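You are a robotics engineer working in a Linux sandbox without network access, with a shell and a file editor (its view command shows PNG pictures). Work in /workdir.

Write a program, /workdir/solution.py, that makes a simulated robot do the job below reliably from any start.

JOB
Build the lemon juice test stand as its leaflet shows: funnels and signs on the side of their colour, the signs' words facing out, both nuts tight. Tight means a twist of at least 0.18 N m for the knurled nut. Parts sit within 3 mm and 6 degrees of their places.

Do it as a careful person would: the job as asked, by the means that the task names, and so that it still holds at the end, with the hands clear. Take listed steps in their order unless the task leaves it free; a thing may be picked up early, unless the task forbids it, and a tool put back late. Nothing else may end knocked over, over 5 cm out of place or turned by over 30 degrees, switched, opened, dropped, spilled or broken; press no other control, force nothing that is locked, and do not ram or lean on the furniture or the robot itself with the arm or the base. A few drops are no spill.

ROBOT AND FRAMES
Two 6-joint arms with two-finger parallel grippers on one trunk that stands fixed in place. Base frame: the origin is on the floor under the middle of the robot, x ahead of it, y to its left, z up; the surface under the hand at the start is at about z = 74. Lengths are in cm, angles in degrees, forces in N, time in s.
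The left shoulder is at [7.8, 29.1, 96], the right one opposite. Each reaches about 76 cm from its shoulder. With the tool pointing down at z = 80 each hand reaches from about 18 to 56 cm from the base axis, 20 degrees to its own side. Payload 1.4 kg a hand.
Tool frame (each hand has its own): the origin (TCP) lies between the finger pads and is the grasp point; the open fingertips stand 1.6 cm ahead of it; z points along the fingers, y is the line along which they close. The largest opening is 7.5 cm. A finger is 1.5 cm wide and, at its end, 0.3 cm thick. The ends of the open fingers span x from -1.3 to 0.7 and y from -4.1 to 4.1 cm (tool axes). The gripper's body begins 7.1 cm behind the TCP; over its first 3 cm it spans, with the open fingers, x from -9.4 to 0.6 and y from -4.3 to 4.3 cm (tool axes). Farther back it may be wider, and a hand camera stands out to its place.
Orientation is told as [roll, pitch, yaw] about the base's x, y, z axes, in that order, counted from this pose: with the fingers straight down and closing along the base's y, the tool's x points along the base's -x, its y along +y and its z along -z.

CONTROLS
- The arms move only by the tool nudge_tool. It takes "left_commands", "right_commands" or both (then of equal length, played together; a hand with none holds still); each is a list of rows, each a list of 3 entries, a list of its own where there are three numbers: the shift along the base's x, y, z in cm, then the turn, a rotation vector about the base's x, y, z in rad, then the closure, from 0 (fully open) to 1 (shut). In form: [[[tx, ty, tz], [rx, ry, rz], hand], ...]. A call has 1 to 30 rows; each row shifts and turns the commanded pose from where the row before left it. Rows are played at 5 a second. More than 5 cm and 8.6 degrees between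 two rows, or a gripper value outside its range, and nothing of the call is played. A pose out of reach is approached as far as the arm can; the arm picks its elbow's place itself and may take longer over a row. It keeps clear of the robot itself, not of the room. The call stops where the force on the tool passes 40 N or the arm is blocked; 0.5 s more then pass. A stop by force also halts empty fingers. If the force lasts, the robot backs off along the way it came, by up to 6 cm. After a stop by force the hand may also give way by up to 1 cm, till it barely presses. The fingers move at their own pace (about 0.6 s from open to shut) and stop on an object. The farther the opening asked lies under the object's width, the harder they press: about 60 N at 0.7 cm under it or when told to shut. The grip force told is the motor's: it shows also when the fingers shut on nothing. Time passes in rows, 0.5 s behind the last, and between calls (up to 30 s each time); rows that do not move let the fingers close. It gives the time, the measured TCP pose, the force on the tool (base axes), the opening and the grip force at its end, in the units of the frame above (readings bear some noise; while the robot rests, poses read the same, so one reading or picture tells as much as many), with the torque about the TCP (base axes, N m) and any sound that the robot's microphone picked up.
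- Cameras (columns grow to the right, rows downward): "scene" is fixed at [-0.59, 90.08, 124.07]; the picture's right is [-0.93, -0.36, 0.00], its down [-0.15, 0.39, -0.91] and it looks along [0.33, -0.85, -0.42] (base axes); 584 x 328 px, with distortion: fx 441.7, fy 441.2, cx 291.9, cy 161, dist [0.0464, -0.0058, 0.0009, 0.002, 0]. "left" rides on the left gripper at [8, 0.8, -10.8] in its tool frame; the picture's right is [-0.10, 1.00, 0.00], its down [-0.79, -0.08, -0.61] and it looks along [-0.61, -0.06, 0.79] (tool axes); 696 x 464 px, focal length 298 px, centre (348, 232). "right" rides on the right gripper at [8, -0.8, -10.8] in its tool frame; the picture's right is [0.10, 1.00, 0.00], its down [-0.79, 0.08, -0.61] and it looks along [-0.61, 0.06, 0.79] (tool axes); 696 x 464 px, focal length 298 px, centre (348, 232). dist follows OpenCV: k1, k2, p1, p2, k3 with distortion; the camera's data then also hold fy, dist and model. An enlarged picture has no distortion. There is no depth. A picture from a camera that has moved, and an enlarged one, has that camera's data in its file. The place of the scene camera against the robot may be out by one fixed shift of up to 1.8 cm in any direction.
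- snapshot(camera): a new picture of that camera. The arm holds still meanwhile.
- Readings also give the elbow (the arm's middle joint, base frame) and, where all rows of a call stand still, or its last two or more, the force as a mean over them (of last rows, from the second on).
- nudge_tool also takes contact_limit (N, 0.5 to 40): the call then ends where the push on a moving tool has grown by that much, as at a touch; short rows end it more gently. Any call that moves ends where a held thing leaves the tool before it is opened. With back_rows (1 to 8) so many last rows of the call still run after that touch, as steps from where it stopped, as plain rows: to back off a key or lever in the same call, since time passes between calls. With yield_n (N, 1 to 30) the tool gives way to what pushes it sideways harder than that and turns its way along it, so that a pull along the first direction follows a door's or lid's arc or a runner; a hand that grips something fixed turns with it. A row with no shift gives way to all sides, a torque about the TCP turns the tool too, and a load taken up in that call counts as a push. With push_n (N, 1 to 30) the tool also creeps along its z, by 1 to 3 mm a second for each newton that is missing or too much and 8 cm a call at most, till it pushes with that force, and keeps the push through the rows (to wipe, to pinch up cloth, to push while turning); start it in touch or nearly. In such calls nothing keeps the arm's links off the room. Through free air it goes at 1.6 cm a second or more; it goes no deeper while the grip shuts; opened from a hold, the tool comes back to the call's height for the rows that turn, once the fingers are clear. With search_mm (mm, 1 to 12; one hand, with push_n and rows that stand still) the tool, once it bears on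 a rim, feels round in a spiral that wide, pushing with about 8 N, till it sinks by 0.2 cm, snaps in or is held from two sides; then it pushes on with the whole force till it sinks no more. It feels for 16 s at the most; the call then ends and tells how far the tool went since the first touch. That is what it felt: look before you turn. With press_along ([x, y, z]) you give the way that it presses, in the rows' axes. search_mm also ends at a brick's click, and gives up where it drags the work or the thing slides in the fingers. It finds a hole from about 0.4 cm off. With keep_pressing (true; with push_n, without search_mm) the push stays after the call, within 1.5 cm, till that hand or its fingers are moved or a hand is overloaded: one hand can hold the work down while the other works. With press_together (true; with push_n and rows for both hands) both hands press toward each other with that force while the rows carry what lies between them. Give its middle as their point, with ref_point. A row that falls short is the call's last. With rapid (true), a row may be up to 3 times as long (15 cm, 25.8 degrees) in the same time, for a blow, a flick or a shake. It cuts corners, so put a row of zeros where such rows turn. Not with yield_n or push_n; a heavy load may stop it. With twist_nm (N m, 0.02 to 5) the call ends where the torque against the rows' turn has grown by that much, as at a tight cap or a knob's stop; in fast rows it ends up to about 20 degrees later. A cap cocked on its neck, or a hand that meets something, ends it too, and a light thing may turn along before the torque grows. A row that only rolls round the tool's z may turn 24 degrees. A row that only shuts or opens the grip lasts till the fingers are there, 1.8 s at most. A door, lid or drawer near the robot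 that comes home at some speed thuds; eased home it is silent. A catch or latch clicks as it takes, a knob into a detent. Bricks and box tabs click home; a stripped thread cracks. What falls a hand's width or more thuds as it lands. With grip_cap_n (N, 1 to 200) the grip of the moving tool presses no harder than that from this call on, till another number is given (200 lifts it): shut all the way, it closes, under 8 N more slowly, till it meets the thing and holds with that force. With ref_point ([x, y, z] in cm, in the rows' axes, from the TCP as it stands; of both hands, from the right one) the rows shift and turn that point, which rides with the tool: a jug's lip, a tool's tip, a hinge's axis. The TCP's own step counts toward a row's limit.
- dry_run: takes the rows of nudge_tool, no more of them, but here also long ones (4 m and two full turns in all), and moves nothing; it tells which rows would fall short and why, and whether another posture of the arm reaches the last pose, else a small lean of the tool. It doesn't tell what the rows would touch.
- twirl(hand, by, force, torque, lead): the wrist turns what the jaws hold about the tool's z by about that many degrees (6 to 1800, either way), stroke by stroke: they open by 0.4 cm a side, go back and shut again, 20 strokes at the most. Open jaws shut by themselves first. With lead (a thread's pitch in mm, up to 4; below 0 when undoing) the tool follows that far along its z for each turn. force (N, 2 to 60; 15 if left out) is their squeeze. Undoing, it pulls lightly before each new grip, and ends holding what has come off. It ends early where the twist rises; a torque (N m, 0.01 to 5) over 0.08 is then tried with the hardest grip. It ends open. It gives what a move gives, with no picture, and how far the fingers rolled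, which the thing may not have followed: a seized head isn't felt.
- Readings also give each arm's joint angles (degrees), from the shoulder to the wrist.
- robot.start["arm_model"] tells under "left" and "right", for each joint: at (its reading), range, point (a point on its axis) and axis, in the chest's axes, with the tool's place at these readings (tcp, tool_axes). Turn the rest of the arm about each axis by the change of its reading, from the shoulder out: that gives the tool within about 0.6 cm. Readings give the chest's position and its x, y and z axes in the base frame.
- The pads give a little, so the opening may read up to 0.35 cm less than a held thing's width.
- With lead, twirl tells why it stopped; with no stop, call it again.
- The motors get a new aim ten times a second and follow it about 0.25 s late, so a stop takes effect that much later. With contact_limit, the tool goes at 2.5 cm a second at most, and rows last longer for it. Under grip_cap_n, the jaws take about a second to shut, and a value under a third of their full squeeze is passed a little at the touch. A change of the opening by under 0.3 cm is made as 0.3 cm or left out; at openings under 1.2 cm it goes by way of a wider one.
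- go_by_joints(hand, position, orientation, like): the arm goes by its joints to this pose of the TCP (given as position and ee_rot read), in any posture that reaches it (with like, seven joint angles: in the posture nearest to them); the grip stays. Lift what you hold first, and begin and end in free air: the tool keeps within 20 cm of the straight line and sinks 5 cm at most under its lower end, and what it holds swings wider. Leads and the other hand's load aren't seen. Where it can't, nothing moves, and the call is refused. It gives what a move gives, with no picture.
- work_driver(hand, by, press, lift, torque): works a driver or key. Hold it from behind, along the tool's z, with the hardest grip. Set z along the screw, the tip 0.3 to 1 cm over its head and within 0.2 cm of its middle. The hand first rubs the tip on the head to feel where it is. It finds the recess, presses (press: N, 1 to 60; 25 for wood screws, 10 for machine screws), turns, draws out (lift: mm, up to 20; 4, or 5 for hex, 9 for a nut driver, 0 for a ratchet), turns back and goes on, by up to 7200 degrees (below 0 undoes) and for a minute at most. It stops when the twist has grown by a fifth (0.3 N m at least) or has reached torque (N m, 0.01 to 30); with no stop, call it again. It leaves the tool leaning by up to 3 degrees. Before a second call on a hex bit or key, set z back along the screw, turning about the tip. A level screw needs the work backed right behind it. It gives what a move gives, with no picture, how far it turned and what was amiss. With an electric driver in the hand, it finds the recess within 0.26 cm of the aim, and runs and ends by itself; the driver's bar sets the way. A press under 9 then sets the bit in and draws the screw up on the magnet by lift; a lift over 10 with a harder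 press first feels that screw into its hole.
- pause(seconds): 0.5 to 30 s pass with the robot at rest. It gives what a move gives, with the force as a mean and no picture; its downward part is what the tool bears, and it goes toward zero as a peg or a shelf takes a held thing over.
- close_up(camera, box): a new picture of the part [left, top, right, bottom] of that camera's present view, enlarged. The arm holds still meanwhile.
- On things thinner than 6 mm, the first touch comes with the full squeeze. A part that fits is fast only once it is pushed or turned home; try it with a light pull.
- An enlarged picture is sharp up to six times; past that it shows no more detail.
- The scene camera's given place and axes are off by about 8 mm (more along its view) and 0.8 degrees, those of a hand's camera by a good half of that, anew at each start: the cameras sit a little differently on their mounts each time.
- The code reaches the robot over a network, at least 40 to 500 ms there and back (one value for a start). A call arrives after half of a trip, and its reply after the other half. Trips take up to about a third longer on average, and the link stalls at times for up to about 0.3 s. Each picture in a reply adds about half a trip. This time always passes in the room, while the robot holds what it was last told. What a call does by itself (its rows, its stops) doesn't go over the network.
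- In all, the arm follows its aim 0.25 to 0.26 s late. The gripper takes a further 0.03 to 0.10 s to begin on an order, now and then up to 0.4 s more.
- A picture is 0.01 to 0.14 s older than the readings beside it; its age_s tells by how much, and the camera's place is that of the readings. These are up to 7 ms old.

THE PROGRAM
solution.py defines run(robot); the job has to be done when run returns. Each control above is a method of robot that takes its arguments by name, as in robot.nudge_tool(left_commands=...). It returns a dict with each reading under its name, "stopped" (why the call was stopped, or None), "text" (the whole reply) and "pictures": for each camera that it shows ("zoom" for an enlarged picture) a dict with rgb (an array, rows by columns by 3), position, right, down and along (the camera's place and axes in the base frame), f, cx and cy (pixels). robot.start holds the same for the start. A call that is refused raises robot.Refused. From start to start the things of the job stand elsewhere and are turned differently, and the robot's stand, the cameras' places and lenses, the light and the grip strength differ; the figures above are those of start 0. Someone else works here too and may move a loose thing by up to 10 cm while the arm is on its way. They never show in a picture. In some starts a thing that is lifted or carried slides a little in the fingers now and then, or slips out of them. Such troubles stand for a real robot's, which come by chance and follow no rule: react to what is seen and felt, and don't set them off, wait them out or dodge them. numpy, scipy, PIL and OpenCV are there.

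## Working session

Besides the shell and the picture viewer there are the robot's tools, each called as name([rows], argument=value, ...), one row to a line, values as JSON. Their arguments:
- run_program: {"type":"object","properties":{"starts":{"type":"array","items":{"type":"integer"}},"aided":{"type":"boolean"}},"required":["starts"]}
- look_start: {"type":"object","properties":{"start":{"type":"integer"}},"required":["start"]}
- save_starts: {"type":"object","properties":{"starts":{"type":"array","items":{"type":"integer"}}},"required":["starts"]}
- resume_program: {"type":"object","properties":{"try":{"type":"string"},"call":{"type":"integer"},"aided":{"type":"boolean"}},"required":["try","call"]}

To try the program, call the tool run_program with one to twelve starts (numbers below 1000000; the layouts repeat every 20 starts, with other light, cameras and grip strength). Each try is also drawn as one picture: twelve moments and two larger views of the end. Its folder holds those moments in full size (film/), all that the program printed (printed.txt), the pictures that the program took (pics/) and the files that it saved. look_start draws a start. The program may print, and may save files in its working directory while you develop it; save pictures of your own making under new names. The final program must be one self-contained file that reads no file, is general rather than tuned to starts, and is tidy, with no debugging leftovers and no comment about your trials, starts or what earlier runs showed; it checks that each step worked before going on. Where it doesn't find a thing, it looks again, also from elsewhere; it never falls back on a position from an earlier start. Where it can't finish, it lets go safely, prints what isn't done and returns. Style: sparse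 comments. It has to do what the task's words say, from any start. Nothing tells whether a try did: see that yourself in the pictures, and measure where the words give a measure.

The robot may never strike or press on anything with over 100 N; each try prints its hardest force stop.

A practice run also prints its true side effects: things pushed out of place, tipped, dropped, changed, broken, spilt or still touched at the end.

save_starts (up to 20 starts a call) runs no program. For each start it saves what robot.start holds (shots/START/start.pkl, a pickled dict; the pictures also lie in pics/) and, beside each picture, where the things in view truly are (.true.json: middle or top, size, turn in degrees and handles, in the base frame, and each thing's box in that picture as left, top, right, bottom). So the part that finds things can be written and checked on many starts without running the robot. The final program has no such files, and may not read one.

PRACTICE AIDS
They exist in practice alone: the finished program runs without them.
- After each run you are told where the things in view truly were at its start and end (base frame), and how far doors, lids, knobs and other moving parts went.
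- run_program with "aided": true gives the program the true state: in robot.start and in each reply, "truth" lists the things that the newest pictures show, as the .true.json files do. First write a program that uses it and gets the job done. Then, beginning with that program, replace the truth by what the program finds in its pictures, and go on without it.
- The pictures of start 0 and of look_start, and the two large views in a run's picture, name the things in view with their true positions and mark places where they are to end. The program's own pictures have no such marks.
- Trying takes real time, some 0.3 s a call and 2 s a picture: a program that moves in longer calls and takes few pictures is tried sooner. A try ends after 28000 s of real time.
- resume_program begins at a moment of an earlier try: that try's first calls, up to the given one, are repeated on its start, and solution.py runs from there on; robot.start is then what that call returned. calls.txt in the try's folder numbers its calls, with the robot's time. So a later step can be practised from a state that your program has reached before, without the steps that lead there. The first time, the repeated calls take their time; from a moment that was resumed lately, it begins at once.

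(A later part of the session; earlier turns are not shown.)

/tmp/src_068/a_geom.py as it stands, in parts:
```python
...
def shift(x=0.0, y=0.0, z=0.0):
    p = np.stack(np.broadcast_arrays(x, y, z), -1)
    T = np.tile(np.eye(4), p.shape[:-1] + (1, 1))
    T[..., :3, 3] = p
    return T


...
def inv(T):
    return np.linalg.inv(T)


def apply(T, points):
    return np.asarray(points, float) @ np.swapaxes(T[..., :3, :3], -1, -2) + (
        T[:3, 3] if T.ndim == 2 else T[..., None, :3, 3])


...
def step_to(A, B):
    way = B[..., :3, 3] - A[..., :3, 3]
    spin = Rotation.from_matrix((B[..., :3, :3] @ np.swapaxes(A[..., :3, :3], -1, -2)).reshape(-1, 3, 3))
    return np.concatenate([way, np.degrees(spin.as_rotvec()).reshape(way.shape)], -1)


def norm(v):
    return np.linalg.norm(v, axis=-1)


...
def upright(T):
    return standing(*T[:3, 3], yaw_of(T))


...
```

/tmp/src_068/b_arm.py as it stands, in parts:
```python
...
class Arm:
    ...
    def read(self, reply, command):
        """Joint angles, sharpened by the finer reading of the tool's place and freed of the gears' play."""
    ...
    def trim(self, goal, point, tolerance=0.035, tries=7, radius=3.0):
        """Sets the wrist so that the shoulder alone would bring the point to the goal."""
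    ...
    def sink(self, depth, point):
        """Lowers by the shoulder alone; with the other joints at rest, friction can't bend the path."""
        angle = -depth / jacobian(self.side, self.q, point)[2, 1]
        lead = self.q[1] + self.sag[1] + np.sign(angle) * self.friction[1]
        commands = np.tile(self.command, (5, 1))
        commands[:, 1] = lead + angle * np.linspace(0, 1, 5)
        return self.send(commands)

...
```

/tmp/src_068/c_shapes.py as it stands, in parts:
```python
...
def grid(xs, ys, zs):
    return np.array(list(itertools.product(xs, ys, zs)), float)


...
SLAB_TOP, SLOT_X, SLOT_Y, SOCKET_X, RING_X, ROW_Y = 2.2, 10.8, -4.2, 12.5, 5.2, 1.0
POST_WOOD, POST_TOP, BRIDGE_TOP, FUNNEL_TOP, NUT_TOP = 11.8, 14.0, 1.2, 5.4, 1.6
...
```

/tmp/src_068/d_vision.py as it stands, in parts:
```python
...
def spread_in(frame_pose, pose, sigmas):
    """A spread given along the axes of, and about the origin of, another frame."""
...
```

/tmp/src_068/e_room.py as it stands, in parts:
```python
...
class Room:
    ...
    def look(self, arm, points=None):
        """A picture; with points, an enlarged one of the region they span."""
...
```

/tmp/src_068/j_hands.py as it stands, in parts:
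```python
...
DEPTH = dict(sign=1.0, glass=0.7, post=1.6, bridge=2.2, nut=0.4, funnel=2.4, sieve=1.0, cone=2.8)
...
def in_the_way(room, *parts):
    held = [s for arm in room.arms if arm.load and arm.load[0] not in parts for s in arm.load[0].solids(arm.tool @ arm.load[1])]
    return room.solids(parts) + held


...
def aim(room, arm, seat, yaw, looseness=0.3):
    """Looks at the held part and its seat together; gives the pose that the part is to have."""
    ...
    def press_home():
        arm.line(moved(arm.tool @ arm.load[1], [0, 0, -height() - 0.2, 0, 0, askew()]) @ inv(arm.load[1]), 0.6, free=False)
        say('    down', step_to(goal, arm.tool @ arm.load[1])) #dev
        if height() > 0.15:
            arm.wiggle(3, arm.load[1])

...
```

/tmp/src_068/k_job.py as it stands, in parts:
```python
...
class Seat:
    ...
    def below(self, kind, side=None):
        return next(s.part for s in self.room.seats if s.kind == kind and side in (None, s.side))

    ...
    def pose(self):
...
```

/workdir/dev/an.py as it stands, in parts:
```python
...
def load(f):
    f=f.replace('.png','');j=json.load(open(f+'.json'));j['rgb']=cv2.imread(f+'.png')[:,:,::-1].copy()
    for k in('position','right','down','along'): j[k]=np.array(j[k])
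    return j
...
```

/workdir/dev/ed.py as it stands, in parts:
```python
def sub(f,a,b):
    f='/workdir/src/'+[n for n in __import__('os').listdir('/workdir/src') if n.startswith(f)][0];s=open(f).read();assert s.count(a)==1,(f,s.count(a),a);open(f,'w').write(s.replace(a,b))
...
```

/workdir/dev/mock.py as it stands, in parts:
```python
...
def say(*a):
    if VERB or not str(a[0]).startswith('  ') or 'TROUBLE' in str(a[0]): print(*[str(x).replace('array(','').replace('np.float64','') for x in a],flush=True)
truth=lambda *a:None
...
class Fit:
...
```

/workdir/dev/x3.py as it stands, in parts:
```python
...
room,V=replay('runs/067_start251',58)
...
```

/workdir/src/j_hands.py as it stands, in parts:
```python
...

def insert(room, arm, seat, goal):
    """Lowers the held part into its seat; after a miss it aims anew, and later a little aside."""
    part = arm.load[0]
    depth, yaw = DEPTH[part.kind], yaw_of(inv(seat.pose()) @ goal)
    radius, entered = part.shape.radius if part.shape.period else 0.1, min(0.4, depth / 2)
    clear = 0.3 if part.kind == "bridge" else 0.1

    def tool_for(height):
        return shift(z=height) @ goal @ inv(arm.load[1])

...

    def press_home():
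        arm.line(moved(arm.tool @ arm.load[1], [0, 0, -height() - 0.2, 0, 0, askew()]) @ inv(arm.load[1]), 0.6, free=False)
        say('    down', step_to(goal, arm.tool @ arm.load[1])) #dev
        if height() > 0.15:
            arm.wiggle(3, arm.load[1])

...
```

```bash
cd /workdir && python3 dev/q3.py 056 057; cat src/d_vision.py | sed -n 60,182p
```

```text
056_start176 B [0.  0.5] sieve1 F+0.6,-0.1 S+1.3,+0.4 C+4.3,-1.6 | sieve-1 F+1.0,+1.0 S+1.7,+0.5 | cone1 F+0.6,-0.1 S+1.3,-0.6 C+1.3,-1.6 | cone-1 F+1.0,+0.0 S+0.7,-0.5 C+0.7,-0.5
056_start177 B [-1.  -1.1] sieve1 F+0.8,+0.0 S+0.6,+0.7 | sieve-1 F-0.2,-1.6 S+1.5,-1.9 | cone1 F+0.8,+0.0 S+0.6,+0.7 C+0.6,+0.7 | cone-1 F-0.2,-0.6 S+0.5,+0.1 C+1.5,+0.1
056_start178 B [0.  0.2] sieve1 F+1.2,+1.0 S+1.9,+1.2 | sieve-1 F+0.4,+1.2 S+1.1,+1.2 | cone1 F+0.2,+1.0 S+0.9,+2.2 C+0.9,+2.2 | cone-1 F+0.4,+1.2 S+1.1,+2.2 C+1.1,+2.2
056_start179 B [0.  0.1] sieve1 F+0.8,-0.1 S+1.5,-0.1 | sieve-1 F+0.8,+1.0 S+1.6,+0.3 | cone1 F+0.8,-0.3 S+0.5,-2.1 C+1.5,-2.1 | cone-1 F-0.2,-0.0 S+0.6,-0.7 C+0.6,-0.7
056_start180 B [0.2 0.9] sieve1 F-0.8,+1.2 S-0.9,+2.0 C+1.1,+1.0 | sieve-1 F-0.6,+0.9 S-0.7,+1.9 | cone1 F+0.2,+1.0 S-0.9,+2.0 C-0.9,+2.0 | cone-1 F-0.6,+0.9 S-0.7,+1.9 C+0.3,+1.9
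056_start181 B [ 0.  -0.5] sieve1 F+0.5,+0.4 S+2.3,-0.6 | sieve-1 F+0.0,+0.2 S+0.7,-0.5 | cone1 F+0.5,+0.4 S+1.3,-0.6 C+1.3,-0.6 | cone-1 F-1.0,-2.0 S-2.3,-1.5 C-2.3,-2.5
056_start182 B [-1.  -0.3] sieve1 F-0.1,-1.1 S+1.7,-0.4 | sieve-1 F+0.7,+0.0 S+1.4,-0.2 C+2.4,-0.2 | cone1 F-0.1,-1.1 S+1.7,-1.4 C+1.7,-1.4 | cone-1 F+0.7,+0.0 S+1.4,-0.2 C+1.4,-0.2
056_start183 B [-0.7  1.6] sieve1 F+0.7,+1.3 S+1.7,+1.0 | sieve-1 F-0.1,+1.4 S+0.9,+1.1 | cone1 F+0.7,+1.3 S+1.7,+1.0 C+1.7,+1.0 | cone-1 F-0.1,+1.5 S-0.1,+3.1 C-0.1,+3.1
057_start184 B [-1.  -0.3] sieve1 F+0.5,-0.1 S+1.2,+0.6 | sieve-1 F-0.9,+0.0 S-0.2,+0.7 | cone1 F+0.5,+0.8 S+1.2,+0.6 C+1.2,-0.4 | cone-1 F-0.9,+0.0 S-0.2,+0.7 C+0.8,-0.3
057_start185 B [-0.7 -0.2] sieve1 F+0.6,+0.5 S+1.6,+0.4 | sieve-1 F+0.1,+1.0 S+1.0,+1.1 | cone1 F-0.4,+0.5 S+0.6,+0.4 C+0.6,+0.4 | cone-1 F+0.1,+1.0 S-0.0,+2.1 C+1.0,+2.1
057_start186 B [-1.   0.9] sieve1 F+0.8,+2.0 S+0.6,+1.7 | sieve-1 F-0.2,+1.3 S+0.5,+2.1 | cone1 F+0.8,+2.0 S+1.6,+1.7 C+0.6,+1.7 | cone-1 F-0.2,+2.1 S+0.5,+2.1 C+1.5,+2.1
057_start187 B [-0.7  0.4] sieve1 F+0.9,+1.0 S+0.9,+1.6 | sieve-1 F+0.6,+1.2 S+0.8,+1.2 C-2.2,+1.2 | cone1 F-1.1,+1.0 S-1.1,+1.6 C-1.1,+2.6 | cone-1 F-0.4,+1.2 S-0.2,+2.2 C-0.2,+2.2
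057_start188 B [-0.1 -0.4] sieve1 F+0.8,-1.3 S+1.0,+0.2 | sieve-1 F+0.6,-0.5 S+1.7,-0.1 | cone1 F+0.8,-1.3 S+1.0,-0.8 C+1.0,-0.8 | cone-1 F+0.6,+0.5 S+1.7,+0.9 C+1.7,+0.9
057_start189 B [ 0.1 -1.6] sieve1 F+1.2,-1.7 S+2.0,-2.2 | sieve-1 F+1.4,-1.5 S+2.3,-1.9 | cone1 F+0.2,-1.7 S-0.0,-1.2 C-0.0,-1.2 | cone-1 F-0.5,-1.6 S-0.7,-0.9 C-0.7,-0.9
057_start190 B [0.1 0. ] sieve1 F+0.8,-0.1 S+1.5,-0.2 | sieve-1 F+0.9,-0.5 S+0.6,-0.7 | cone1 F+0.8,-0.1 S+2.5,-0.2 C+2.5,-0.2 | cone-1 F+0.9,-0.5 S+0.6,+0.3 C+0.6,+0.3
057_start191 B [-0.2  1.3] sieve1 F+0.6,+1.3 S+0.8,+1.1 C+31.8,-35.9 | sieve-1 F+0.7,+0.2 S+1.9,+0.5 | cone1 F-1.4,+1.5 S-2.2,+2.1 C-2.2,+2.1 | cone-1 F-0.3,+0.1 S-0.1,-0.5 C+0.9,-0.5
057_start197 B [ 0.  -0.1] sieve1 F+1.8,+0.0 S+2.6,+0.7 | sieve-1 F+0.8,+0.3 S+1.5,+0.1 C+1.5,+0.1 | cone1 F-0.2,+0.0 S-1.4,-0.3 C-0.4,-0.3 | cone-1 F+0.8,+0.3 S+1.5,+0.1 C+1.5,+0.1
057_start203 B [-0.7  0.6] sieve1 F+0.7,+1.3 S+1.7,+1.0 C+3.7,+2.0 | sieve-1 F-0.1,+0.5 S+0.9,+1.1 | cone1 F+0.7,+0.3 S+1.7,+1.0 C+2.7,+1.0 | cone-1 F-0.1,+1.5 S+0.9,+2.1 C+0.9,+2.1
('funn', 'F') 36 [1.12 2.51]
('siev', 'F') 36 [1.16 2.2 ]
('siev', 'S') 36 [1.71 2.97]
('siev', 'C') 7 [ 9.24 48.01]
('cone', 'F') 36 [1.11 2.2 ]
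('cone', 'S') 36 [1.71 3.13]
('cone', 'C') 36 [1.82 3.34]
('funn', 'S') 6 [28.71 70.58]
('funn', 'C') 2 [29.6  48.01]
        self.spread = np.diag(spread) if np.ndim(spread) == 1 else spread
        self.blockers = [list(others) + v.hands for v in views]
        self.images = [v.smooth() for v in views]
        starts = [(np.zeros(6), 2)] + [(z, 0) for z in (self.search() if search else [])]
        self.worth, self.match, self.weakest, self.z, self.count = max(
            (self.refine(*start) for start in starts), key=lambda fit: fit[0] - 0.003 * fit[3] @ fit[3])
        self.pose = self.pose_at(self.z)
        self.good = self.match > 0.47 and self.weakest > 0.25 and self.count > 15

    def pose_at(self, z):
        return moved(self.guess, z @ self.spread.T)

    def samples(self, T):
        """For each view, the visible edge samples in the shape's frame."""
        found = []
        for view, blockers in zip(self.views, self.blockers):
            eye = apply(inv(T), view.eye)
            E = self.shape.outline(eye)
            for solid in self.shape.solids:
                E = E[~solid.hides(eye, E[:, :3], -0.04)]
            P = apply(T, E[:, :3])
            found.append(E[view.inside(view.project(P), 5) & view.sees(P, blockers, -0.1)])
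        return found

    @staticmethod
    def across(view, T, E):
        u = view.project(apply(T, E[:, :3]))
        t = view.project(apply(T, E[:, :3] + 0.01 * E[:, 3:])) - u
        t /= norm(t)[..., None] + 1e-12
        return u, t[..., ::-1] * [1, -1]

    def search(self):
        rng = np.random.default_rng(0)
        sets = [(v, E[::len(E) // 70 + 1]) for v, E in zip(self.views, self.samples(self.guess)) if len(E) > 8]
        if not sets:
            return []
        maps = [self.edge_maps(v) for v, _ in sets]
        zs = np.vstack([np.zeros(6), rng.normal(size=(2500, 6)) * 1.15])
        for blur, keep in ((2.6, 40), (1.6, 12), (0.9, 1)):
            poses, score = self.pose_at(zs), 0
            for (view, E), (zoom, layers) in zip(sets, maps):
                u, n = self.across(view, poses, E)
                layer = np.round(np.arctan2(n[..., 1], n[..., 0]) * 8 / np.pi).astype(int) % 8
                soft = cv2.GaussianBlur(cv2.dilate(layers, np.ones((3, 3)), iterations=int(blur)), (0, 0), blur)
                pixel = np.clip(np.round((u + 0.5) * zoom - 0.5), 0, np.array(soft.shape[1::-1]) - 1).astype(int)
                score = score + soft[pixel[..., 1], pixel[..., 0], layer].sum(1)
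            score = score / sum(len(E) for _, E in sets) - 0.003 * (zs ** 2).sum(1)
            best = zs[np.argsort(-score)[:keep]]
            jitter = min(0.4, 0.09 * blur / np.abs(self.spread[:3]).max())
            zs = np.vstack([best, best[rng.integers(keep, size=1200)] + rng.normal(size=(1200, 6)) * jitter])
        return best

    def edge_maps(self, view):
        zoom = min(1.0, 10 / view.scale(self.guess[:3, 3]))
        image = cv2.resize(view.smooth(), None, fx=zoom, fy=zoom, interpolation=cv2.INTER_AREA)
        gy, gx = np.gradient(np.log(image + 15), axis=(0, 1))
        xx, xy, yy = (gx * gx).sum(-1), (gx * gy).sum(-1), (gy * gy).sum(-1)
        strength, way = np.sqrt(xx + yy), np.arctan2(2 * xy, xx - yy)
        facing = np.maximum(np.cos(way[..., None] - np.arange(8, dtype=np.float32) * np.float32(np.pi / 4)), 0)
        return zoom, (strength ** 2 / (strength ** 2 + 0.06 ** 2))[..., None] * facing

    def nearest_edges(self, image, u, n, reach):
        s = np.arange(-reach - 1, reach + 1.01, 0.5)
        along = n[:, ::-1] * [1, -1]
        line = sum(sample(image, (u + k * along)[:, None] + s[:, None] * n[:, None]) for k in (-2, -0.7, 0.7, 2)) / 4
        step = norm(line[:, 2:] - line[:, :-2])
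        contrast = step / (norm(line[:, 1:-1]) + 25)
        s, rows = s[1:-1], np.arange(len(u))
        peak = (step[:, 1:-1] >= step[:, :-2]) & (step[:, 1:-1] >= step[:, 2:])
        worth = np.sqrt(contrast[:, 1:-1]) * np.exp(-(s[1:-1] / reach) ** 2) * peak
        i = worth.argmax(1) + 1
        a, b, c = step[rows, i - 1], step[rows, i], step[rows, i + 1]
        offset = s[i] + 0.25 * np.clip((a - c) / np.minimum(a - 2 * b + c, -1e-6), -1, 1)
        strength = contrast[rows, i] * (worth.max(1) > 0)
        return offset, strength ** 2 / (strength ** 2 + 0.02 ** 2)

    @staticmethod
    def doubled(E, u, n, scale):
        """Which samples lie, in the picture, on another edge of the shape."""
        apart = u[:, None] - u
        close = (np.abs((apart * n[:, None]).sum(-1)) < 1.5) & (norm(apart) < 0.45 * scale) & (np.abs(n @ n.T) > 0.95)
        return (close & (norm(E[:, None, :3] - E[:, :3]) > 1)).any(1)

    def refine(self, z, skip):
        """Gives the fit's worth, the share of edges that match in all and in the weakest way, z and the number of samples."""
        for width in (0.3, 0.22, 0.15, 0.1, 0.07, 0.07)[skip:]:
            poses = self.pose_at(z + np.vstack([np.zeros(6), 1e-3 * np.eye(6)]))
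            rows, seen = [], []
            for view, image, E in zip(self.views, self.images, self.samples(poses[0])):
                if len(E):
                    u, n = self.across(view, poses, E)
                    scale = view.scale(poses[0, :3, 3])
                    reach = max(width * scale, 1.5 + 8 * width)
                    offset, weight = self.nearest_edges(image, u[0], n[0], reach)
                    slope = ((u[1:] - u[0]) * n[0]).sum(-1).T / 1e-3
                    noise = np.hypot(0.5, 0.015 * scale)
                    rows.append(np.column_stack([slope / noise, offset / noise, weight, np.full(len(E), reach / noise / 4)]))
                    seen.append((E, u[0], n[0], scale))
            if not rows:
                return 0.0, 0.0, 0.0, z, 0
            rows = np.vstack(rows)
            A, b, weight, soft = rows[:, :6], rows[:, 6], rows[:, 7], rows[:, 8]
            dz = np.zeros(6)
            for _ in range(5):
                w = 0.3 * weight / (1 + ((b - A @ dz) / soft) ** 2)
                H = A.T @ (A * w[:, None]) + np.eye(6)
                dz = np.linalg.solve(H, A.T @ (w * b) - z)
            z = z + dz
        hits = weight * np.exp(-0.5 * ((b - A @ dz) / 1.5) ** 2)
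        weakest = eigh(A.T @ (A * hits[:, None]) + 10 * np.eye(6), A.T @ A + 10 * np.eye(6))[0][0]
        worth = (hits * (1 - 0.6 * np.concatenate([self.doubled(*edges) for edges in seen]))).mean() + 0.5 * weakest
        return worth, hits.mean(), weakest, z, len(rows)


def spread_in(frame_pose, pose, sigmas):
    """A spread given along the axes of, and about the origin of, another frame."""
    R, arm = frame_pose[:3, :3], pose[:3, 3] - frame_pose[:3, 3]
    L = np.zeros((6, 6))
    L[:3, :3], L[3:, 3:] = R, R
    L[:3, 3:] = np.radians(np.cross(R.T, arm).T)
    return L * sigmas
```

```bash
cd /workdir && for s in 251 255 256; do echo == $s; awk '/ cone \[/{p=1} p' runs/068_start$s/say.txt | grep -v -E "CHECK|see (sign|red sign|blue sign|nut|post|glass)" | head -70; done; python3 -c "
import json;d=json.load(open('start0/pics/000_scene.true.json')) if __import__('os').path.exists('start0/pics/000_scene.true.json') else None;print(str(d)[:1500])"; ls shots | head -3; ls shots/0/pics
```

```text
== 251
2041.8 973 cone [('pick', 'left', 35, [ 31.59, -14.38])), ('seat', 'left', 35, [57.33,  5.59]))]
    see cone 0.8 0.66 124 [-0.46 -0.48  0.36 -0.29  0.48 -0.69]
    came [-0.04  0.09 -0.11  0.39  0.19  0.02]
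     trim 1 [-0.05  0.05 -0.12  0.16  0.16 -0.08]
    width 4.64
    held cone 0.91 0.8 112 [-0.06  0.   -0.01  0.37 -0.67 -0.73] 
    held cone 0.89 0.75 112 [-0.01 -0.    0.    0.08 -0.22 -0.04] 
2063.9 983 cone [('seat', 'left', 34, [57.33,  5.59]))]
    held cone 0.91 0.85 112 [ 0.    0.   -0.01 -0.03 -0.04 -0.03] 
    socket [0.98 0.2  0.25]
2079.8 988 cone [('table', 'left', 34, [41. , 11.5])), ('pick', 'left', 35, [41. , 11.5])), ('seat', 'left', 35, [57.33,  5.59]))]
    held cone 0.91 0.83 112 [ 0.    0.   -0.   -0.07  0.05 -0.07] 
    set [-0.01 -0.13 -0.17 -0.07 -0.35 -0.04]
    see cone 0.87 0.82 124 [ 0.1  -0.05  0.09 -0.22  0.05  0.29]
    see cone 0.87 0.82 124 [ 0.1  -0.05  0.16 -0.22  0.06  0.3 ]
2101.3 997 cone [('pick', 'left', 35, [41.14, 11.27])), ('seat', 'left', 35, [57.33,  5.59]))]
    see cone 0.83 0.71 125 [-0.07  0.19 -0.18 -0.3   0.19 -0.17]
    came [-0.1  -0.02 -0.08  0.11  0.3   0.13]
     trim 0 [-0.14  0.04 -0.14  0.22  0.32  0.15]
    width 4.64
    held cone 0.89 0.82 112 [-0.05  0.01  0.05  0.5  -0.29  0.04] 
    held cone 0.91 0.86 112 [-0.01 -0.    0.01  0.04 -0.16  0.03] 
2114.5 1005 cone [('seat', 'left', 35, [57.33,  5.59]))]
    held cone 0.89 0.81 113 [-0.01 -0.01 -0.    0.1  -0.19  0.01] 
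    base sieve 0.86 0.82 83 [ 0.07  0.02 -0.08 -0.05  0.06  0.54]
    came [-0.08  0.09  3.67 -0.03 -0.22 -0.04]
     trim 2 [-0.29  0.18 -0.69  0.52  1.01  0.15]
    held cone 0.91 0.89 113 [0.   0.   0.   0.   0.02 0.03] 
    base sieve 0.82 0.81 89 [-0.34  0.05  0.06 -0.04 -0.13  0.01]
     trim 1 [-0.03  0.   -0.2   0.02 -0.44  0.31]
    probe 2.8 [-0.01 -0.05  1.74  0.48  1.46 -0.35]
    down [-0.01  0.04  0.05  0.27  0.88  0.19]
    held cone 0.88 0.87 63 [ 0.    0.    0.   -0.03  0.07  0.03] 
    base sieve 0.86 0.8 75 [ 0.02  0.03  0.    0.11  0.13 -0.  ]
    seen [-0.03  0.02  0.05  0.22  0.8   0.18] 0.0
    see cone 0.81 0.72 76 [ 0.03  0.01  0.02 -0.17  0.09 -0.09]
    see cone 0.81 0.72 76 [ 0.03  0.01  0.04 -0.17  0.09 -0.09]
    result [-0.05 -0.03  0.04  0.22  0.18  0.02] True
CK 1022 cone1 2142.5 1540 163
2142.5 1023 cone [('pick', 'right', 35, [ 37.96, -29.13])), ('seat', 'right', 35, [56.1 , -4.54]))]
    see cone 0.74 0.63 125 [-0.07  0.05 -0.1  -0.15  0.09 -1.2 ]
    came [-0.23 -0.02 -0.27  0.27  0.89 -0.05]
     trim 1 [-0.06  0.02 -0.17  0.34  0.37  0.01]
    sank [-0.01  0.04 -0.11  0.33  0.22  0.04]
    width 4.64
    held cone 0.79 0.65 112 [ 0.02 -0.08 -0.01  0.06  0.75 -0.33] 
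    held cone 0.75 0.54 112 [-0.02  0.    0.01 -0.05 -0.14 -0.01] 
2165.8 1034 cone [('seat', 'right', 36, [56.1 , -4.54]))]
    held cone 0.73 0.62 112 [ 0.02  0.   -0.03 -0.03  0.07  0.06] 
    socket [0.36 0.33 0.99]
2178.9 1038 cone [('seat', 'right', 36, [56.1 , -4.54]))]
    held cone 0.71 0.39 113 [-0.06  0.01  0.07 -0.26 -1.03 -0.23] 
    base sieve 0.72 0.63 100 [-0.04  0.03  0.02  0.08  0.2  -0.01]
    came [ 0.01  0.01  2.8  -0.16  0.48 -0.14]
    lifted -0.0 -0.1
     trim 0 [-0.   -0.05  0.06 -0.02 -0.5   0.14]
    held cone 0.7 0.63 113 [ 0.01 -0.   -0.01  0.03  0.3  -0.05] 
    base sieve 0.72 0.61 73 [ 0.01  0.01  0.01  0.01 -0.01 -0.01]
    lifted -0.07 0.22
     trim 6 [ 0.01  0.03 -0.57 -0.03 -0.66  0.17]
    probe 2.8 [-0.1  -0.12  1.93 -0.74  2.01 -0.2 ]
    down [-0.05 -0.12  0.09 -0.69  1.87 -0.2 ]
    held cone 0.72 0.72 65 [ 0.01 -0.   -0.01  0.04  0.18 -0.04] 
    base sieve 0.66 0.43 66 [-0.01 -0.13 -0.01  0.01  0.11  0.  ]
    seen [-0.05  0.    0.11 -0.78  1.94 -0.19] 0.0
    see cone 0.66 0.56 77 [ 0.04  0.01  0.06  0.21  0.07 -0.27]
    see cone 0.66 0.56 77 [ 0.04  0.01 -0.09  0.24  0.06 -0.32]
    result [ 0.03  0.01  0.06  0.34 -0.59 89.56] True
CK 1061 cone-1 2220.9 1594 166
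    see red funnel 0.83 0.8 33 [-0.22  0.22 -0.26 -0.02  0.05 -1.63]
== 255
1863.7 946 cone [('pick', 'right', 42, [ 36.51, -28.06])), ('seat', 'right', 42, [60.28, -5.41]))]
    see cone 0.89 0.8 119 [-0.05 -0.06  0.09  0.18  0.01 -0.33]
    came [-0.01  0.19 -0.    0.01  0.02  0.2 ]
     trim 1 [-0.05 -0.07 -0.06 -0.74  0.2  -0.36]
    width 4.71
    held cone 0.89 0.83 113 [ 0.15 -0.01  0.06 -0.02 -0.02  0.16] 
    held cone 0.9 0.8 113 [-0.    0.    0.   -0.05 -0.1   0.01] 
1885.5 956 cone [('seat', 'right', 42, [60.28, -5.41]))]
    held cone 0.86 0.71 113 [ 0.01 -0.   -0.01 -0.01 -0.03 -0.02] 
    socket [0.28 0.32 0.99]
1898.8 960 cone [('seat', 'right', 42, [60.28, -5.41]))]
    held cone 0.91 0.85 113 [-0.01  0.01  0.01 -0.06 -0.01 -0.05] 
    base sieve 0.87 0.81 111 [ 0.19  0.01  0.12  0.35  0.1  -0.22]
    came [-0.18 -0.13  3.41  0.    0.35 -0.21]
     trim 2 [-0.06 -0.05 -0.72 -0.44  0.24  0.01]
    held cone 0.92 0.91 113 [ 0.   -0.   -0.   -0.    0.03  0.03] 
    base sieve 0.84 0.78 102 [-0.05 -0.1  -0.07  0.07 -0.07  0.02]
     trim 5 [-0.02  0.02 -0.68 -0.04 -0.13  0.26]
     trim 2 [-0.06 -0.04 -0.54 -0.08  0.02  0.22]
    probe 2.8 [-0.07  0.06  2.61 -0.25  0.73 -0.19]
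    wiggle [-0.63 -0.26  1.03 -1.1   2.81 -0.31]
    down [-0.52 -0.23  0.24 -1.    2.31 -0.09]
    held cone 0.89 0.9 63 [-0.01 -0.    0.01  0.1  -0.14  0.05] 
    base sieve 0.9 0.85 78 [-0.33 -0.15  0.08  0.01  0.03  0.  ]
    seen [-0.11 -0.04  0.04 -1.08  1.86 -0.  ] 0.0
    see cone 0.89 0.79 72 [-0.06  0.08  0.03  0.11  0.01 -0.09]
    see cone 0.89 0.8 72 [-0.06  0.08 -0.02  0.12  0.   -0.09]
    result [-0.14  0.07 -0.1  -0.5  -0.43 89.93] True
CK 989 cone1 1949.4 1431 117
1949.4 990 cone [('pick', 'right', 0, [ 36.26, -37.9 ])), ('table', 'right', 0, [36. , -6.5])), ('pick', 'left', 42, [36. , -6.5])), ('seat', 'left', 42, [60.03,  5.19]))]
    see cone 0.89 0.79 139 [-0.16  0.03  0.15 -0.2   0.21 -0.27]
    came [ 0.01  0.12  0.05  0.01 -0.11  0.22]
     trim 1 [ 0.04  0.05  0.12 -0.34 -0.03  0.33]
    width 4.66
    held cone 0.91 0.83 118 [-0.   -0.02  0.08  0.22 -0.02 -0.  ] 
    held cone 0.91 0.83 118 [ 0.   -0.    0.    0.01  0.08 -0.01] 
1965.5 999 cone [('table', 'right', 1, [36. , -6.5])), ('pick', 'left', 42, [36. , -6.5])), ('seat', 'left', 42, [60.03,  5.19]))]
    held cone 0.92 0.86 118 [-0.01  0.    0.01 -0.02  0.03 -0.03] 
    socket [0.32 0.28 0.99]
1985.5 1005 cone [('table', 'right', 0, [36. , -6.5])), ('pick', 'left', 42, [36. , -6.5])), ('seat', 'left', 42, [60.03,  5.19]))]
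    held cone 0.88 0.77 118 [ 0.   -0.   -0.    0.02  0.04 -0.02] 
    set [ 0.03 -0.03  0.14  0.21 -0.16 -0.04]
    see cone 0.85 0.72 138 [-0.1  -0.01  0.05  0.35  0.4   0.  ]
    see cone 0.85 0.72 138 [-0.1  -0.01 -0.05  0.38  0.38  0.  ]
2010.1 1015 cone [('pick', 'left', 42, [35.95, -6.56])), ('seat', 'left', 42, [60.03,  5.19]))]
    see cone 0.82 0.7 121 [ 0.01  0.02  0.18 -0.42  0.32 -0.02]
    came [-0.15 -0.08 -0.16  0.22  0.17 -0.4 ]
     trim 1 [-0.02  0.08 -0.23  0.75 -0.27  0.1 ]
    sank [ 0.01  0.01 -0.04  0.59 -0.4   0.06]
    width 4.66
    held cone 0.87 0.75 110 [-0.06 -0.01 -0.11  0.41 -0.83 -0.26] 
    held cone 0.89 0.77 110 [-0.01 -0.01  0.01  0.11 -0.21 -0.04] 
2032.5 1026 cone [('seat', 'left', 41, [60.03,  5.19]))]
    held cone 0.87 0.7 109 [-0.01 -0.    0.01 -0.02 -0.04  0.01] 
    base sieve 0.87 0.8 124 [-0.03  0.03 -0.09 -0.1  -0.04  0.  ]
    came [-0.18  0.17  3.08  0.02  0.3  -0.03]
     trim 2 [-0.03 -0.01 -0.4   0.5   0.21  0.17]
    held cone 0.87 0.82 109 [-0.    0.   -0.    0.04 -0.1   0.02] 
    base sieve 0.86 0.83 97 [ 0.    0.19  0.04 -0.02 -0.07  0.03]
     trim 2 [-0.04 -0.   -0.43  0.14  0.38 -0.19]
    probe 2.8 [-0.08  0.01  1.56  0.58  1.06  0.16]
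    down [ 0.29 -0.13  0.05  0.34  0.41  0.09]
    held cone 0.89 0.88 61 [ 0.01  0.   -0.01 -0.03  0.1   0.04] 
    base sieve 0.9 0.88 74 [ 0.26 -0.09  0.04  0.24  0.63 -0.  ]
    seen [ 0.01 -0.03  0.01  0.17 -0.15  0.08] 0.0
    see cone 0.81 0.78 71 [-0.26 -0.12  0.02 -0.17  0.05 -0.  ]
    see cone 0.81 0.78 71 [-0.26 -0.12  0.02 -0.17  0.05 -0.01]
    result [-0.28 -0.14  0.03  0.31  0.01 90.09] True
CK 1043 cone-1 2058.9 1505 121
    see red funnel 0.66 0.58 56 [-0.1   0.07 -0.14  0.08  0.11  0.43]
== 256
1728.7 824 cone [('pick', 'right', 49, [22.61,  3.78])), ('seat', 'right', 49, [50.88,  6.4 ]))]
    see cone 0.81 0.65 119 [ 0.33  0.15  0.13  0.25  0.48 -1.75]
    came [ 0.12  0.16  0.01  0.06 -0.16 -0.04]
     trim 2 [ 0.03 -0.   -0.02 -0.27  0.17  0.02]
    width 4.71
    held cone 0.9 0.84 108 [-0.   -0.02  0.03 -0.18 -1.47  0.19] 
    held cone 0.92 0.87 109 [-0.01  0.    0.   -0.02 -0.19  0.04] 
1755.0 836 cone [('seat', 'right', 48, [50.88,  6.4 ]))]
    held cone 0.91 0.83 109 [ 0.01 -0.   -0.01  0.03  0.02 -0.06] 
    socket [0.25 0.25 0.99]
1772.8 841 cone [('seat', 'right', 48, [50.88,  6.4 ]))]
    held cone 0.92 0.85 108 [-0.01  0.    0.02 -0.04  0.08  0.  ] 
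    base sieve 0.79 0.7 130 [ 0.08 -0.34 -0.04  1.18  0.21  0.24]
    came [ 0.18  0.09  3.35  0.12 -0.16 -0.33]
     trim 2 [-0.    0.04 -0.45  0.21 -0.18  0.29]
    held cone 0.92 0.92 109 [-0.   -0.   -0.    0.02 -0.06  0.02] 
    base sieve 0.85 0.75 102 [-0.05  0.04 -0.01 -0.02  0.03  0.01]
     trim 6 [-0.    0.01 -0.62 -0.18 -0.15  0.05]
    probe 2.8 [-0.08  0.    1.75 -0.82  1.48 -0.03]
    down [ 0.11  0.15  0.09 -0.4   0.85 -0.05]
    held cone 0.91 0.91 59 [ 0.01 -0.   -0.    0.    0.05  0.01] 
    base sieve 0.89 0.84 73 [ 0.09  0.13  0.06 -0.19  0.44  0.01]
    seen [ 0.01  0.02  0.02 -0.25  0.45 -0.06] 0.0
    see cone 0.88 0.81 70 [-0.07 -0.01  0.01  0.28  0.22 -0.22]
    see cone 0.88 0.81 70 [-0.07 -0.01  0.01  0.28  0.23 -0.22]
    result [ -0.04  -0.03  -0.01  -0.8    0.51 -90.33] True
CK 863 cone1 1813.2 1258 100
1813.2 864 cone [('pick', 'left', 21, [ 24.01, -19.36])), ('seat', 'left', 21, [50.34, 16.82]))]
    see cone 0.7 0.58 129 [ 0.22 -0.14  0.61 -0.03  0.62  0.94]
    came [ 0.02  0.21 -0.02  0.17  0.18 -0.13]
     trim 2 [-0.    0.03  0.03 -0.42  0.59 -0.25]
    width 4.65
    held cone 0.82 0.68 114 [ 0.01  0.02 -0.01  0.6  -0.6  -0.18] 
    held cone 0.87 0.83 114 [-0.   -0.    0.    0.03 -0.14 -0.11] 
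1838.3 875 cone [('seat', 'left', 20, [50.34, 16.82]))]
    held cone 0.89 0.85 114 [-0.01 -0.01  0.    0.22 -0.19  0.23] 
    socket [0.99 0.35 0.38]
1855.5 880 cone [('seat', 'left', 20, [50.34, 16.82]))]
    held cone 0.82 0.62 114 [ 0.01  0.01 -0.   -0.11  0.35  0.01] 
    base sieve 0.77 0.59 63 [-0.05 -0.11  0.05  0.05  0.09  0.22]
    came [-0.21  0.06  3.19 -0.11  0.2   0.17]
     trim 2 [ 0.01 -0.01 -0.42  0.41  0.18 -0.14]
    held cone 0.83 0.76 114 [-0.    0.   -0.   -0.03  0.01  0.01] 
    base sieve 0.8 0.71 62 [ 0.03  0.02 -0.03 -0.05 -0.    0.01]
     trim 3 [-0.04  0.04 -0.54  0.4   0.52 -0.14]
    probe 2.8 [-0.03  0.02  2.    0.1   1.12  0.17]
    down [-0.08  0.04  0.02  0.18  1.07 -0.18]
    held cone 0.82 0.79 66 [ 0.01  0.   -0.    0.    0.02  0.04] 
    base sieve 0.78 0.76 58 [-0.01  0.01  0.02 -0.11  0.06 -0.  ]
    seen [-0.08  0.03  0.01  0.31  1.03 -0.22] 0.0
    see cone 0.7 0.53 83 [-0.05 -0.02  0.04 -0.23  0.02  0.14]
    see cone 0.7 0.53 83 [-0.05 -0.02  0.01 -0.23  0.01  0.14]
    result [ -0.12  -0.01   0.     0.19   1.15 179.92] True
CK 900 cone-1 1893.0 1316 103
    see red funnel 0.66 0.49 76 [-0.05  0.06 -0.05 -0.05 -0.03 -0.72]
    see red funnel 0.65 0.55 78 [-0.22  0.04  0.02 -0.1   0.01 -1.61]
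    see red funnel 0.65 0.54 52 [ 0.06 -0.01 -0.02  0.02  0.15 -1.09]
    TURN red funnel [-0.72 -1.61 -1.09] 0.1
    see blue funnel 0.62 0.53 48 [-0.11 -0.06 -0.09 -0.02  0.08 -0.42]
    see blue funnel 0.63 0.59 61 [-0.21 -0.13 -0.05  0.05 -0.05  0.29]
    see blue funnel 0.7 0.59 56 [ 0.04 -0.01 -0.07  0.02 -0.02  0.4 ]
    TURN blue funnel [-0.42  0.29  0.4 ] 0.1
    see cone 0.69 0.59 85 [-0.07  0.25 -0.02  0.01  0.05 -0.75]
    see cone 0.73 0.61 89 [-0.24  0.17 -0.   -0.   -0.02 -0.55]
    see cone 0.69 0.59 83 [-0.11  0.09  0.1  -0.05  0.04 -0.11]
    TURN cone [-0.75 -0.55 -0.11] 0.3
    see cone 0.74 0.67 87 [-0.05  0.    0.05 -0.12  0.07  0.21]
    see cone 0.72 0.58 89 [-0.12 -0.16  0.12 -0.08  0.01  0.26]
    see cone 0.69 0.6 80 [ 0.14 -0.2   0.12 -0.1  -0.04  0.55]
    TURN cone [0.21 0.26 0.55] 0.1
None
0
1
10
000_left.json
000_left.png
000_left.true.json
000_right.json
000_right.png
000_right.true.json
000_scene.json
000_scene.png
000_scene.true.json
```

View /workdir/runs/068_start251/film.png

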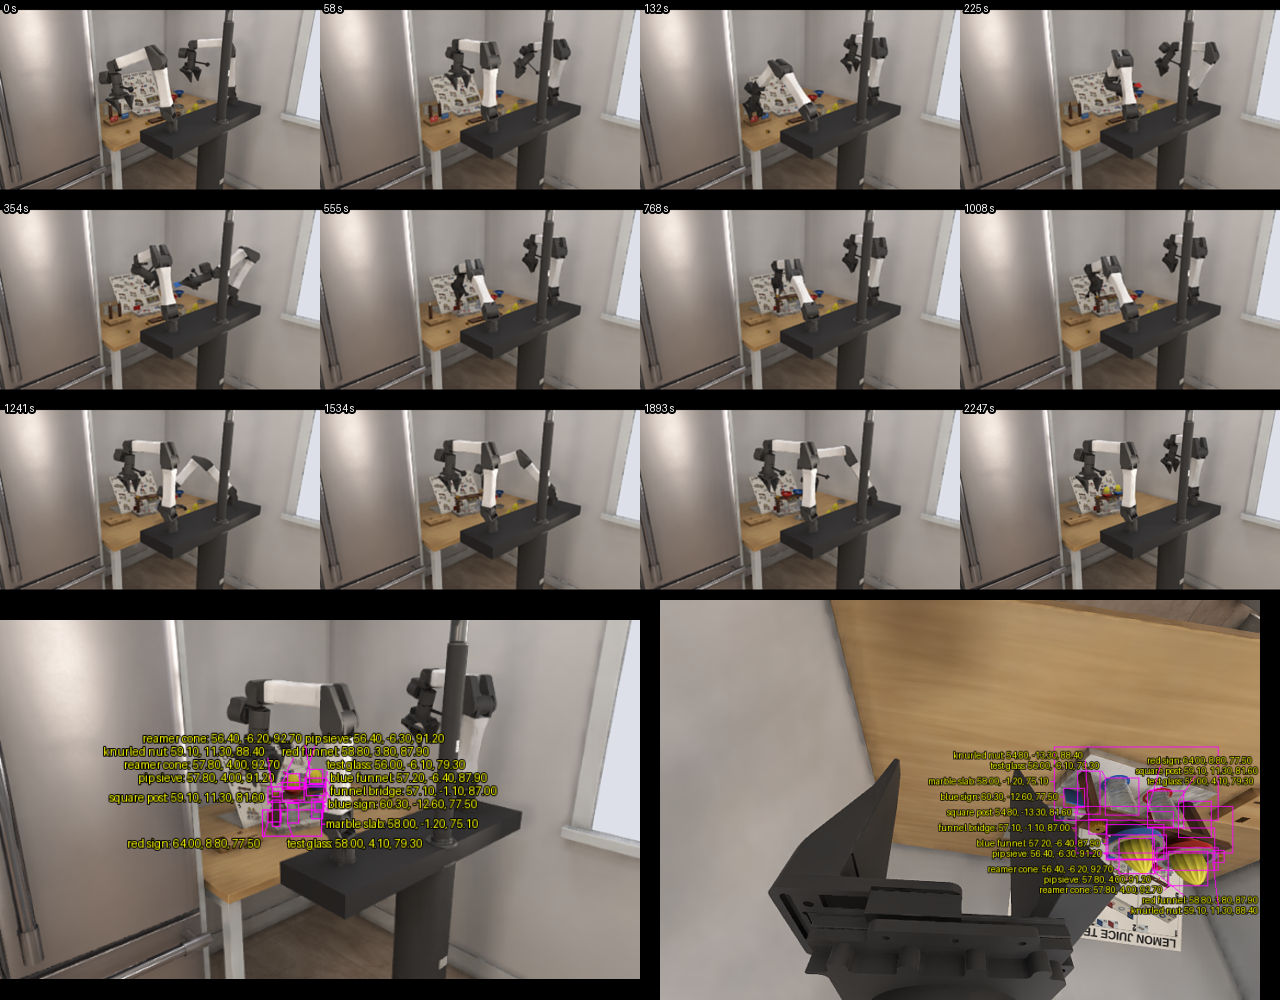

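```bash
cd /workdir && python3 -c "
import json;d=json.load(open('shots/0/pics/000_scene.true.json'));
for t in (d if isinstance(d,list) else d.get('things',d)): print(t)"; cat src/e_room.py | sed -n 1,150p | grep -n "def " ; sed -n '/def look/,/^    def [a-z]*(/p' src/e_room.py
```

```text
{'name': 'marble slab', 'centre': [44.0, 4.0, 75.1], 'size': [29.6, 12.0, 2.2], 'yaw': -101.0, 'tilt': 0, 'foot_top_z': [74.0, 76.2], 'box': [185, 144, 300, 212]}
{'name': 'funnel bridge', 'centre': [30.9, 4.5, 74.6], 'size': [28.4, 5.6, 1.2], 'yaw': -90.0, 'tilt': 0, 'foot_top_z': [74.0, 75.2], 'box': [261, 158, 327, 222]}
{'name': 'square post', 'centre': [52.0, 36.6, 81.4], 'size': [1.8, 1.8, 14.0], 'yaw': -79.0, 'tilt': 0, 'foot_top_z': [74.4, 88.4], 'box': [119, 177, 136, 239]}
{'name': 'test glass', 'centre': [27.8, 44.2, 77.8], 'size': [4.4, 4.4, 7.6], 'yaw': -43.0, 'tilt': 0, 'foot_top_z': [74.0, 81.6], 'box': [208, 260, 239, 318]}
{'name': 'blue sign', 'centre': [47.8, 27.7, 77.7], 'size': [5.6, 0.4, 4.6], 'yaw': -79.0, 'tilt': 0, 'foot_top_z': [75.4, 80.0], 'box': [168, 193, 184, 223]}
{'name': 'blue funnel', 'centre': [66.7, -37.2, 76.7], 'size': [8.5, 10.4, 5.4], 'yaw': -74.0, 'tilt': 0, 'foot_top_z': [74.0, 79.4], 'box': [225, 95, 257, 115]}
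{'name': 'pip sieve', 'centre': [36.3, -21.1, 75.6], 'size': [8.6, 8.6, 3.2], 'yaw': 177.0, 'tilt': 0, 'foot_top_z': [74.0, 77.2], 'box': [296, 133, 326, 150]}
{'name': 'reamer cone', 'centre': [21.5, 0.7, 76.7], 'size': [4.8, 4.8, 5.4], 'yaw': 163.0, 'tilt': 0, 'foot_top_z': [74.0, 79.4], 'box': [330, 167, 349, 193]}
{'name': 'square post', 'centre': [53.3, 29.5, 81.4], 'size': [1.8, 1.8, 14.0], 'yaw': -79.0, 'tilt': 0, 'foot_top_z': [74.4, 88.4], 'box': [134, 159, 154, 218]}
{'name': 'test glass', 'centre': [27.2, 35.1, 77.8], 'size': [4.4, 4.4, 7.6], 'yaw': 159.0, 'tilt': 0, 'foot_top_z': [74.0, 81.6], 'box': [240, 229, 267, 280]}
{'name': 'red sign', 'centre': [46.1, 36.3, 77.7], 'size': [5.6, 0.4, 4.6], 'yaw': -79.0, 'tilt': 0, 'foot_top_z': [75.4, 80.0], 'box': [145, 216, 164, 252]}
{'name': 'red funnel', 'centre': [53.4, -21.8, 76.7], 'size': [8.5, 10.4, 5.4], 'yaw': -118.0, 'tilt': 0, 'foot_top_z': [74.0, 79.4], 'box': [241, 113, 270, 136]}
{'name': 'pip sieve', 'centre': [30.1, -34.3, 75.6], 'size': [8.6, 8.6, 3.2], 'yaw': -23.0, 'tilt': 0, 'foot_top_z': [74.0, 77.2], 'box': [330, 121, 358, 136]}
{'name': 'reamer cone', 'centre': [40.6, -33.1, 76.7], 'size': [4.8, 4.8, 5.4], 'yaw': -130.0, 'tilt': 0, 'foot_top_z': [74.0, 79.4], 'box': [303, 112, 318, 131]}
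{'name': 'knurled nut', 'centre': [35.6, 23.3, 74.8], 'size': [2.6, 2.6, 1.6], 'yaw': -103.0, 'tilt': 0, 'foot_top_z': [74.0, 75.6], 'box': [236, 217, 249, 229]}
{'name': 'knurled nut', 'centre': [23.8, 7.9, 74.8], 'size': [2.6, 2.6, 1.6], 'yaw': 1.0, 'tilt': 0, 'foot_top_z': [74.0, 75.6], 'box': [317, 192, 329, 203]}
10:def walls(right, left):
17:    def __init__(self, robot):
25:    def holder(self, part):
28:    def solids(self, without=()):
32:    def balls(arm, q, opening, load=None):
44:    def gaps(self, arm, q, opening, load=None, without=(), partner=False):
57:    def clearance(self, *posture, **options):
61:    def waypoints(arm, ends):
73:    def route(self, arm, goal):
79:        def free(q):
84:        def blocked(a, b):
109:    def travel(self, arm, goal):
117:    def park(self, arm):
123:    def look(self, arm, points=None):
138:    def viewpoints(self, arm, point, distances, count=1500, tilts=(-8, 48), partner=False):
    def look(self, arm, points=None):
        """A picture; with points, an enlarged one of the region they span."""
        hands = [s for a in self.arms for s in hand_solids(a.tool, a.width)]
        box = None
        if points is not None:
            seen = apply(inv(arm.tool @ arm.camera_mount()), points)
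            uv = seen[:, :2] / np.maximum(seen[:, 2:], 1) * 298 + [348, 232]
            half = np.clip((np.ptp(uv, axis=0) / [1.5, 1]).max() / 2 + 12, 42, 232) * np.array([1.5, 1])
            middle = np.clip((uv.min(0) + uv.max(0)) / 2, half, [696, 464] - half)
            if half[1] < 200:
                box = [int(round(v)) for v in (*(middle - half), *(middle + half))]
        if box is None:
            return View(self.robot.snapshot(camera=arm.name)["pictures"][arm.name], arm, hands)
        return View(self.robot.close_up(camera=arm.name, box=box)["pictures"]["zoom"], arm, hands)

    def viewpoints(self, arm, point, distances, count=1500, tilts=(-8, 48), partner=False):
```

```bash
cd /workdir && cat > /tmp/e1.py <<'EOF'
exec(open('/workdir/dev/ed.py').read())
sub('j_', '''def insert(room, arm, seat, goal):
''', '''def centre_stack(room, arm, seat):
    """Leads the held cone, and the sieve and the funnel with it, from the edge of their play toward its middle."""
    sieve, bridge = seat.support, seat.below("bridge")
    level = upright(bridge.pose)
    places = apply(level, grid((-RING_X, RING_X), [0], [BRIDGE_TOP - DEPTH["funnel"] + FUNNEL_TOP - DEPTH["sieve"]]))
    for _ in range(3):
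        guess = shift(*min(sieve.pose[:3, 3] - places, key=norm)) @ level
        spread = spread_in(sieve.pose, guess, np.array([0.2, 0.2, 0.03, 0.5, 0.5, 0.8]))
        fit = Fit(bridge.shape, guess, spread, [room.look(arm)], in_the_way(room, bridge))
        step, held = step_to(sieve.pose, fit.pose @ inv(guess) @ sieve.pose)[:2], arm.load[1]
        say('    CENTRE', _, round(fit.match, 2), round(fit.weakest, 2), fit.count, step, step_to(guess, fit.pose)); truth('sieve', 'bridge', 'funnel') #dev
        if not fit.good or not 0.13 < norm(step) < 0.45:
            return
        target = shift(*step) @ arm.tool @ held
        arm.sink(-0.3, held)
        arm.trim(target, held, 0.04, 5, 4.0)
        arm.sink(step_to(target, arm.tool @ held)[Z], held)
        say('    led', step_to(target, arm.tool @ held)) #dev
        aim(room, arm, seat, 0)


def insert(room, arm, seat, goal):
''')
sub('j_', '''                press_home()
            return
''', '''                press_home()
            if part.kind == "cone":
                centre_stack(room, arm, seat)
            return
''')
EOF
python3 /tmp/e1.py && grep -n "def norm\|^norm\|def shift\|def grid\|def step_to\|def upright" -A6 src/a_geom.py | head -70; sed -n 1,60p dev/mock.py
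```

```text
54:def shift(x=0.0, y=0.0, z=0.0):
55-    p = np.stack(np.broadcast_arrays(x, y, z), -1)
56-    T = np.tile(np.eye(4), p.shape[:-1] + (1, 1))
57-    T[..., :3, 3] = p
58-    return T
59-
60-
--
83:def step_to(A, B):
84-    way = B[..., :3, 3] - A[..., :3, 3]
85-    spin = Rotation.from_matrix((B[..., :3, :3] @ np.swapaxes(A[..., :3, :3], -1, -2)).reshape(-1, 3, 3))
86-    return np.concatenate([way, np.degrees(spin.as_rotvec()).reshape(way.shape)], -1)
87-
88-
89:def norm(v):
90-    return np.linalg.norm(v, axis=-1)
91-
92-
93-def wrap(angle, period=360.0):
94-    return (angle + period / 2) % period - period / 2
95-
--
105:def upright(T):
106-    return standing(*T[:3, 3], yaw_of(T))
107-
108-
109-def pointing(heading, tilt):
110-    """Tool pointing down, its tip swung forward by tilt along the heading."""
111-    return turn(Z, heading) @ turn(Y, 180 - np.asarray(tilt, float))
"""control-flow smoke test: ideal arms with dry friction, vision that confirms every guess"""
exec(open('/tmp/t5.py').read().split("if __name__")[0])
import traceback
VERB='-v' in sys.argv
def say(*a):
    if VERB or not str(a[0]).startswith('  ') or 'TROUBLE' in str(a[0]): print(*[str(x).replace('array(','').replace('np.float64','') for x in a],flush=True)
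truth=lambda *a:None
checkpoint=lambda *a:None
class Mock:
    Refused=KeyError
    def __init__(s,start):
        s.start=start;s.t=0;s.log=[];s.cmd={};s.q={};s.w={'left':7.5,'right':7.5};s.hint=4;s.turns=0
        for n in('left','right'):
            a=Arm(s,n);s.cmd[n]=a.pose_read();s.q[n]=a.q
    def reply(s,stopped=None):
        r=dict(stopped=stopped,text='',time_s=s.t);s.log.append(0)
        if stopped: s.cmd={n:forward(k,s.q[n]) for n,k in(('left',1),('right',-1))}
        for n,side in(('left',1),('right',-1)):
            q=s.q[n];T=forward(side,q);k=-side
            r[n+'_position']=T[:3,3];r[n+'_ee_rot']=Rotation.from_matrix((T@turn(Y,180))[:3,:3]).as_euler('xyz',degrees=True)
            r[n+'_joint angles']=[k*q[0],q[1],0,q[2],q[3],k*q[4]+90,k*q[5]];r[n+'_grip_width']=s.w[n];r[n+'_torque']=[0,0,.1+.5*(s.turns>12)];r[n+'_contact_force']=[0,0,0]
        return r
    def nudge_tool(s,left_commands=None,right_commands=None,**k):
        for n,side,rows in(('left',1,left_commands),('right',-1,right_commands)):
            for t,r,c in rows or[]:
                assert norm(np.array(t))<=5 and np.degrees(norm(np.array(r)))<=8.6 and len(rows)<=30
                s.cmd[n]=moved(s.cmd[n],np.r_[t,np.degrees(r)]);c_=inverse(side,s.cmd[n]);assert np.isfinite(c_).all()
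                f,g=loading(s.q[n]);s.q[n]=np.clip(s.q[n],c_-g-f,c_-g+f);s.w[n]=7.5*(1-c) if c<1 else (s.w[n] if getattr(s,'c'+n,0)==1 else s.hint);setattr(s,'c'+n,c)
        s.t+=.5+.2*len(left_commands or right_commands)
        if 'twist_nm' in k: s.turns+=1
        return s.reply('torque' if 'twist_nm' in k and s.turns>12 else None)
    def go_by_joints(s,**k): return s.reply()
    def pic(s,name):
        r=s.reply();r['pictures']={name:dict(rgb=np.zeros((464,696,3),np.uint8),f=298,cx=348,cy=232)};return r
    def snapshot(s,camera): return s.pic(camera)
    def close_up(s,camera,box): return s.pic('zoom')
class Fit:
    def __init__(s,shape,guess,spread,views,others=(),search=True): s.pose=guess;s.good=True;s.match=s.weakest=.9;s.match=np.random.choice([.2,.9]) if shape is SHAPES['socket'] else .9;s.count=99;s.worth=1
slab_in=lambda v:None
read_sign=lambda r,v,T:(T,True)
_c=close_on
def close_on(arm,part,grasp,*a): arm.robot.hint=grasp.width-.05;return _c(arm,part,grasp,*a)
_f=fill
def fill(room,seat):
    _f(room,seat);p=seat.part;y=yaw_of(seat.pose());p.pose=standing(*seat.pose()[:3,3],y+(round((yaw_of(p.pose)-y)/p.shape.period)*p.shape.period if p.shape.period else 0))
_s=screw_on
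def screw_on(room,seat): room.robot.turns=0;room.robot.hint=2.5;return _s(room,seat)
if __name__=='__main__':
  for i in [int(a) for a in sys.argv[1:] if a.isdigit()]:
    room=setup(i);room.robot=m=Mock(room.robot.start)
    for a in room.arms: a.robot=m;a.wood=np.zeros(3)
    K=[a[2:].split(',') for a in sys.argv if a.startswith('k=')]
    if K: room.seats=[s for s in room.seats if s.kind in K[0]]
    t=time.time()
    try: look_ahead(room);build(room)
    except Exception: print(traceback.format_exc()[-900:])
    print('layout',i,'sim',round(m.t),'calls',len(m.log),'cpu',round(time.time()-t))
```

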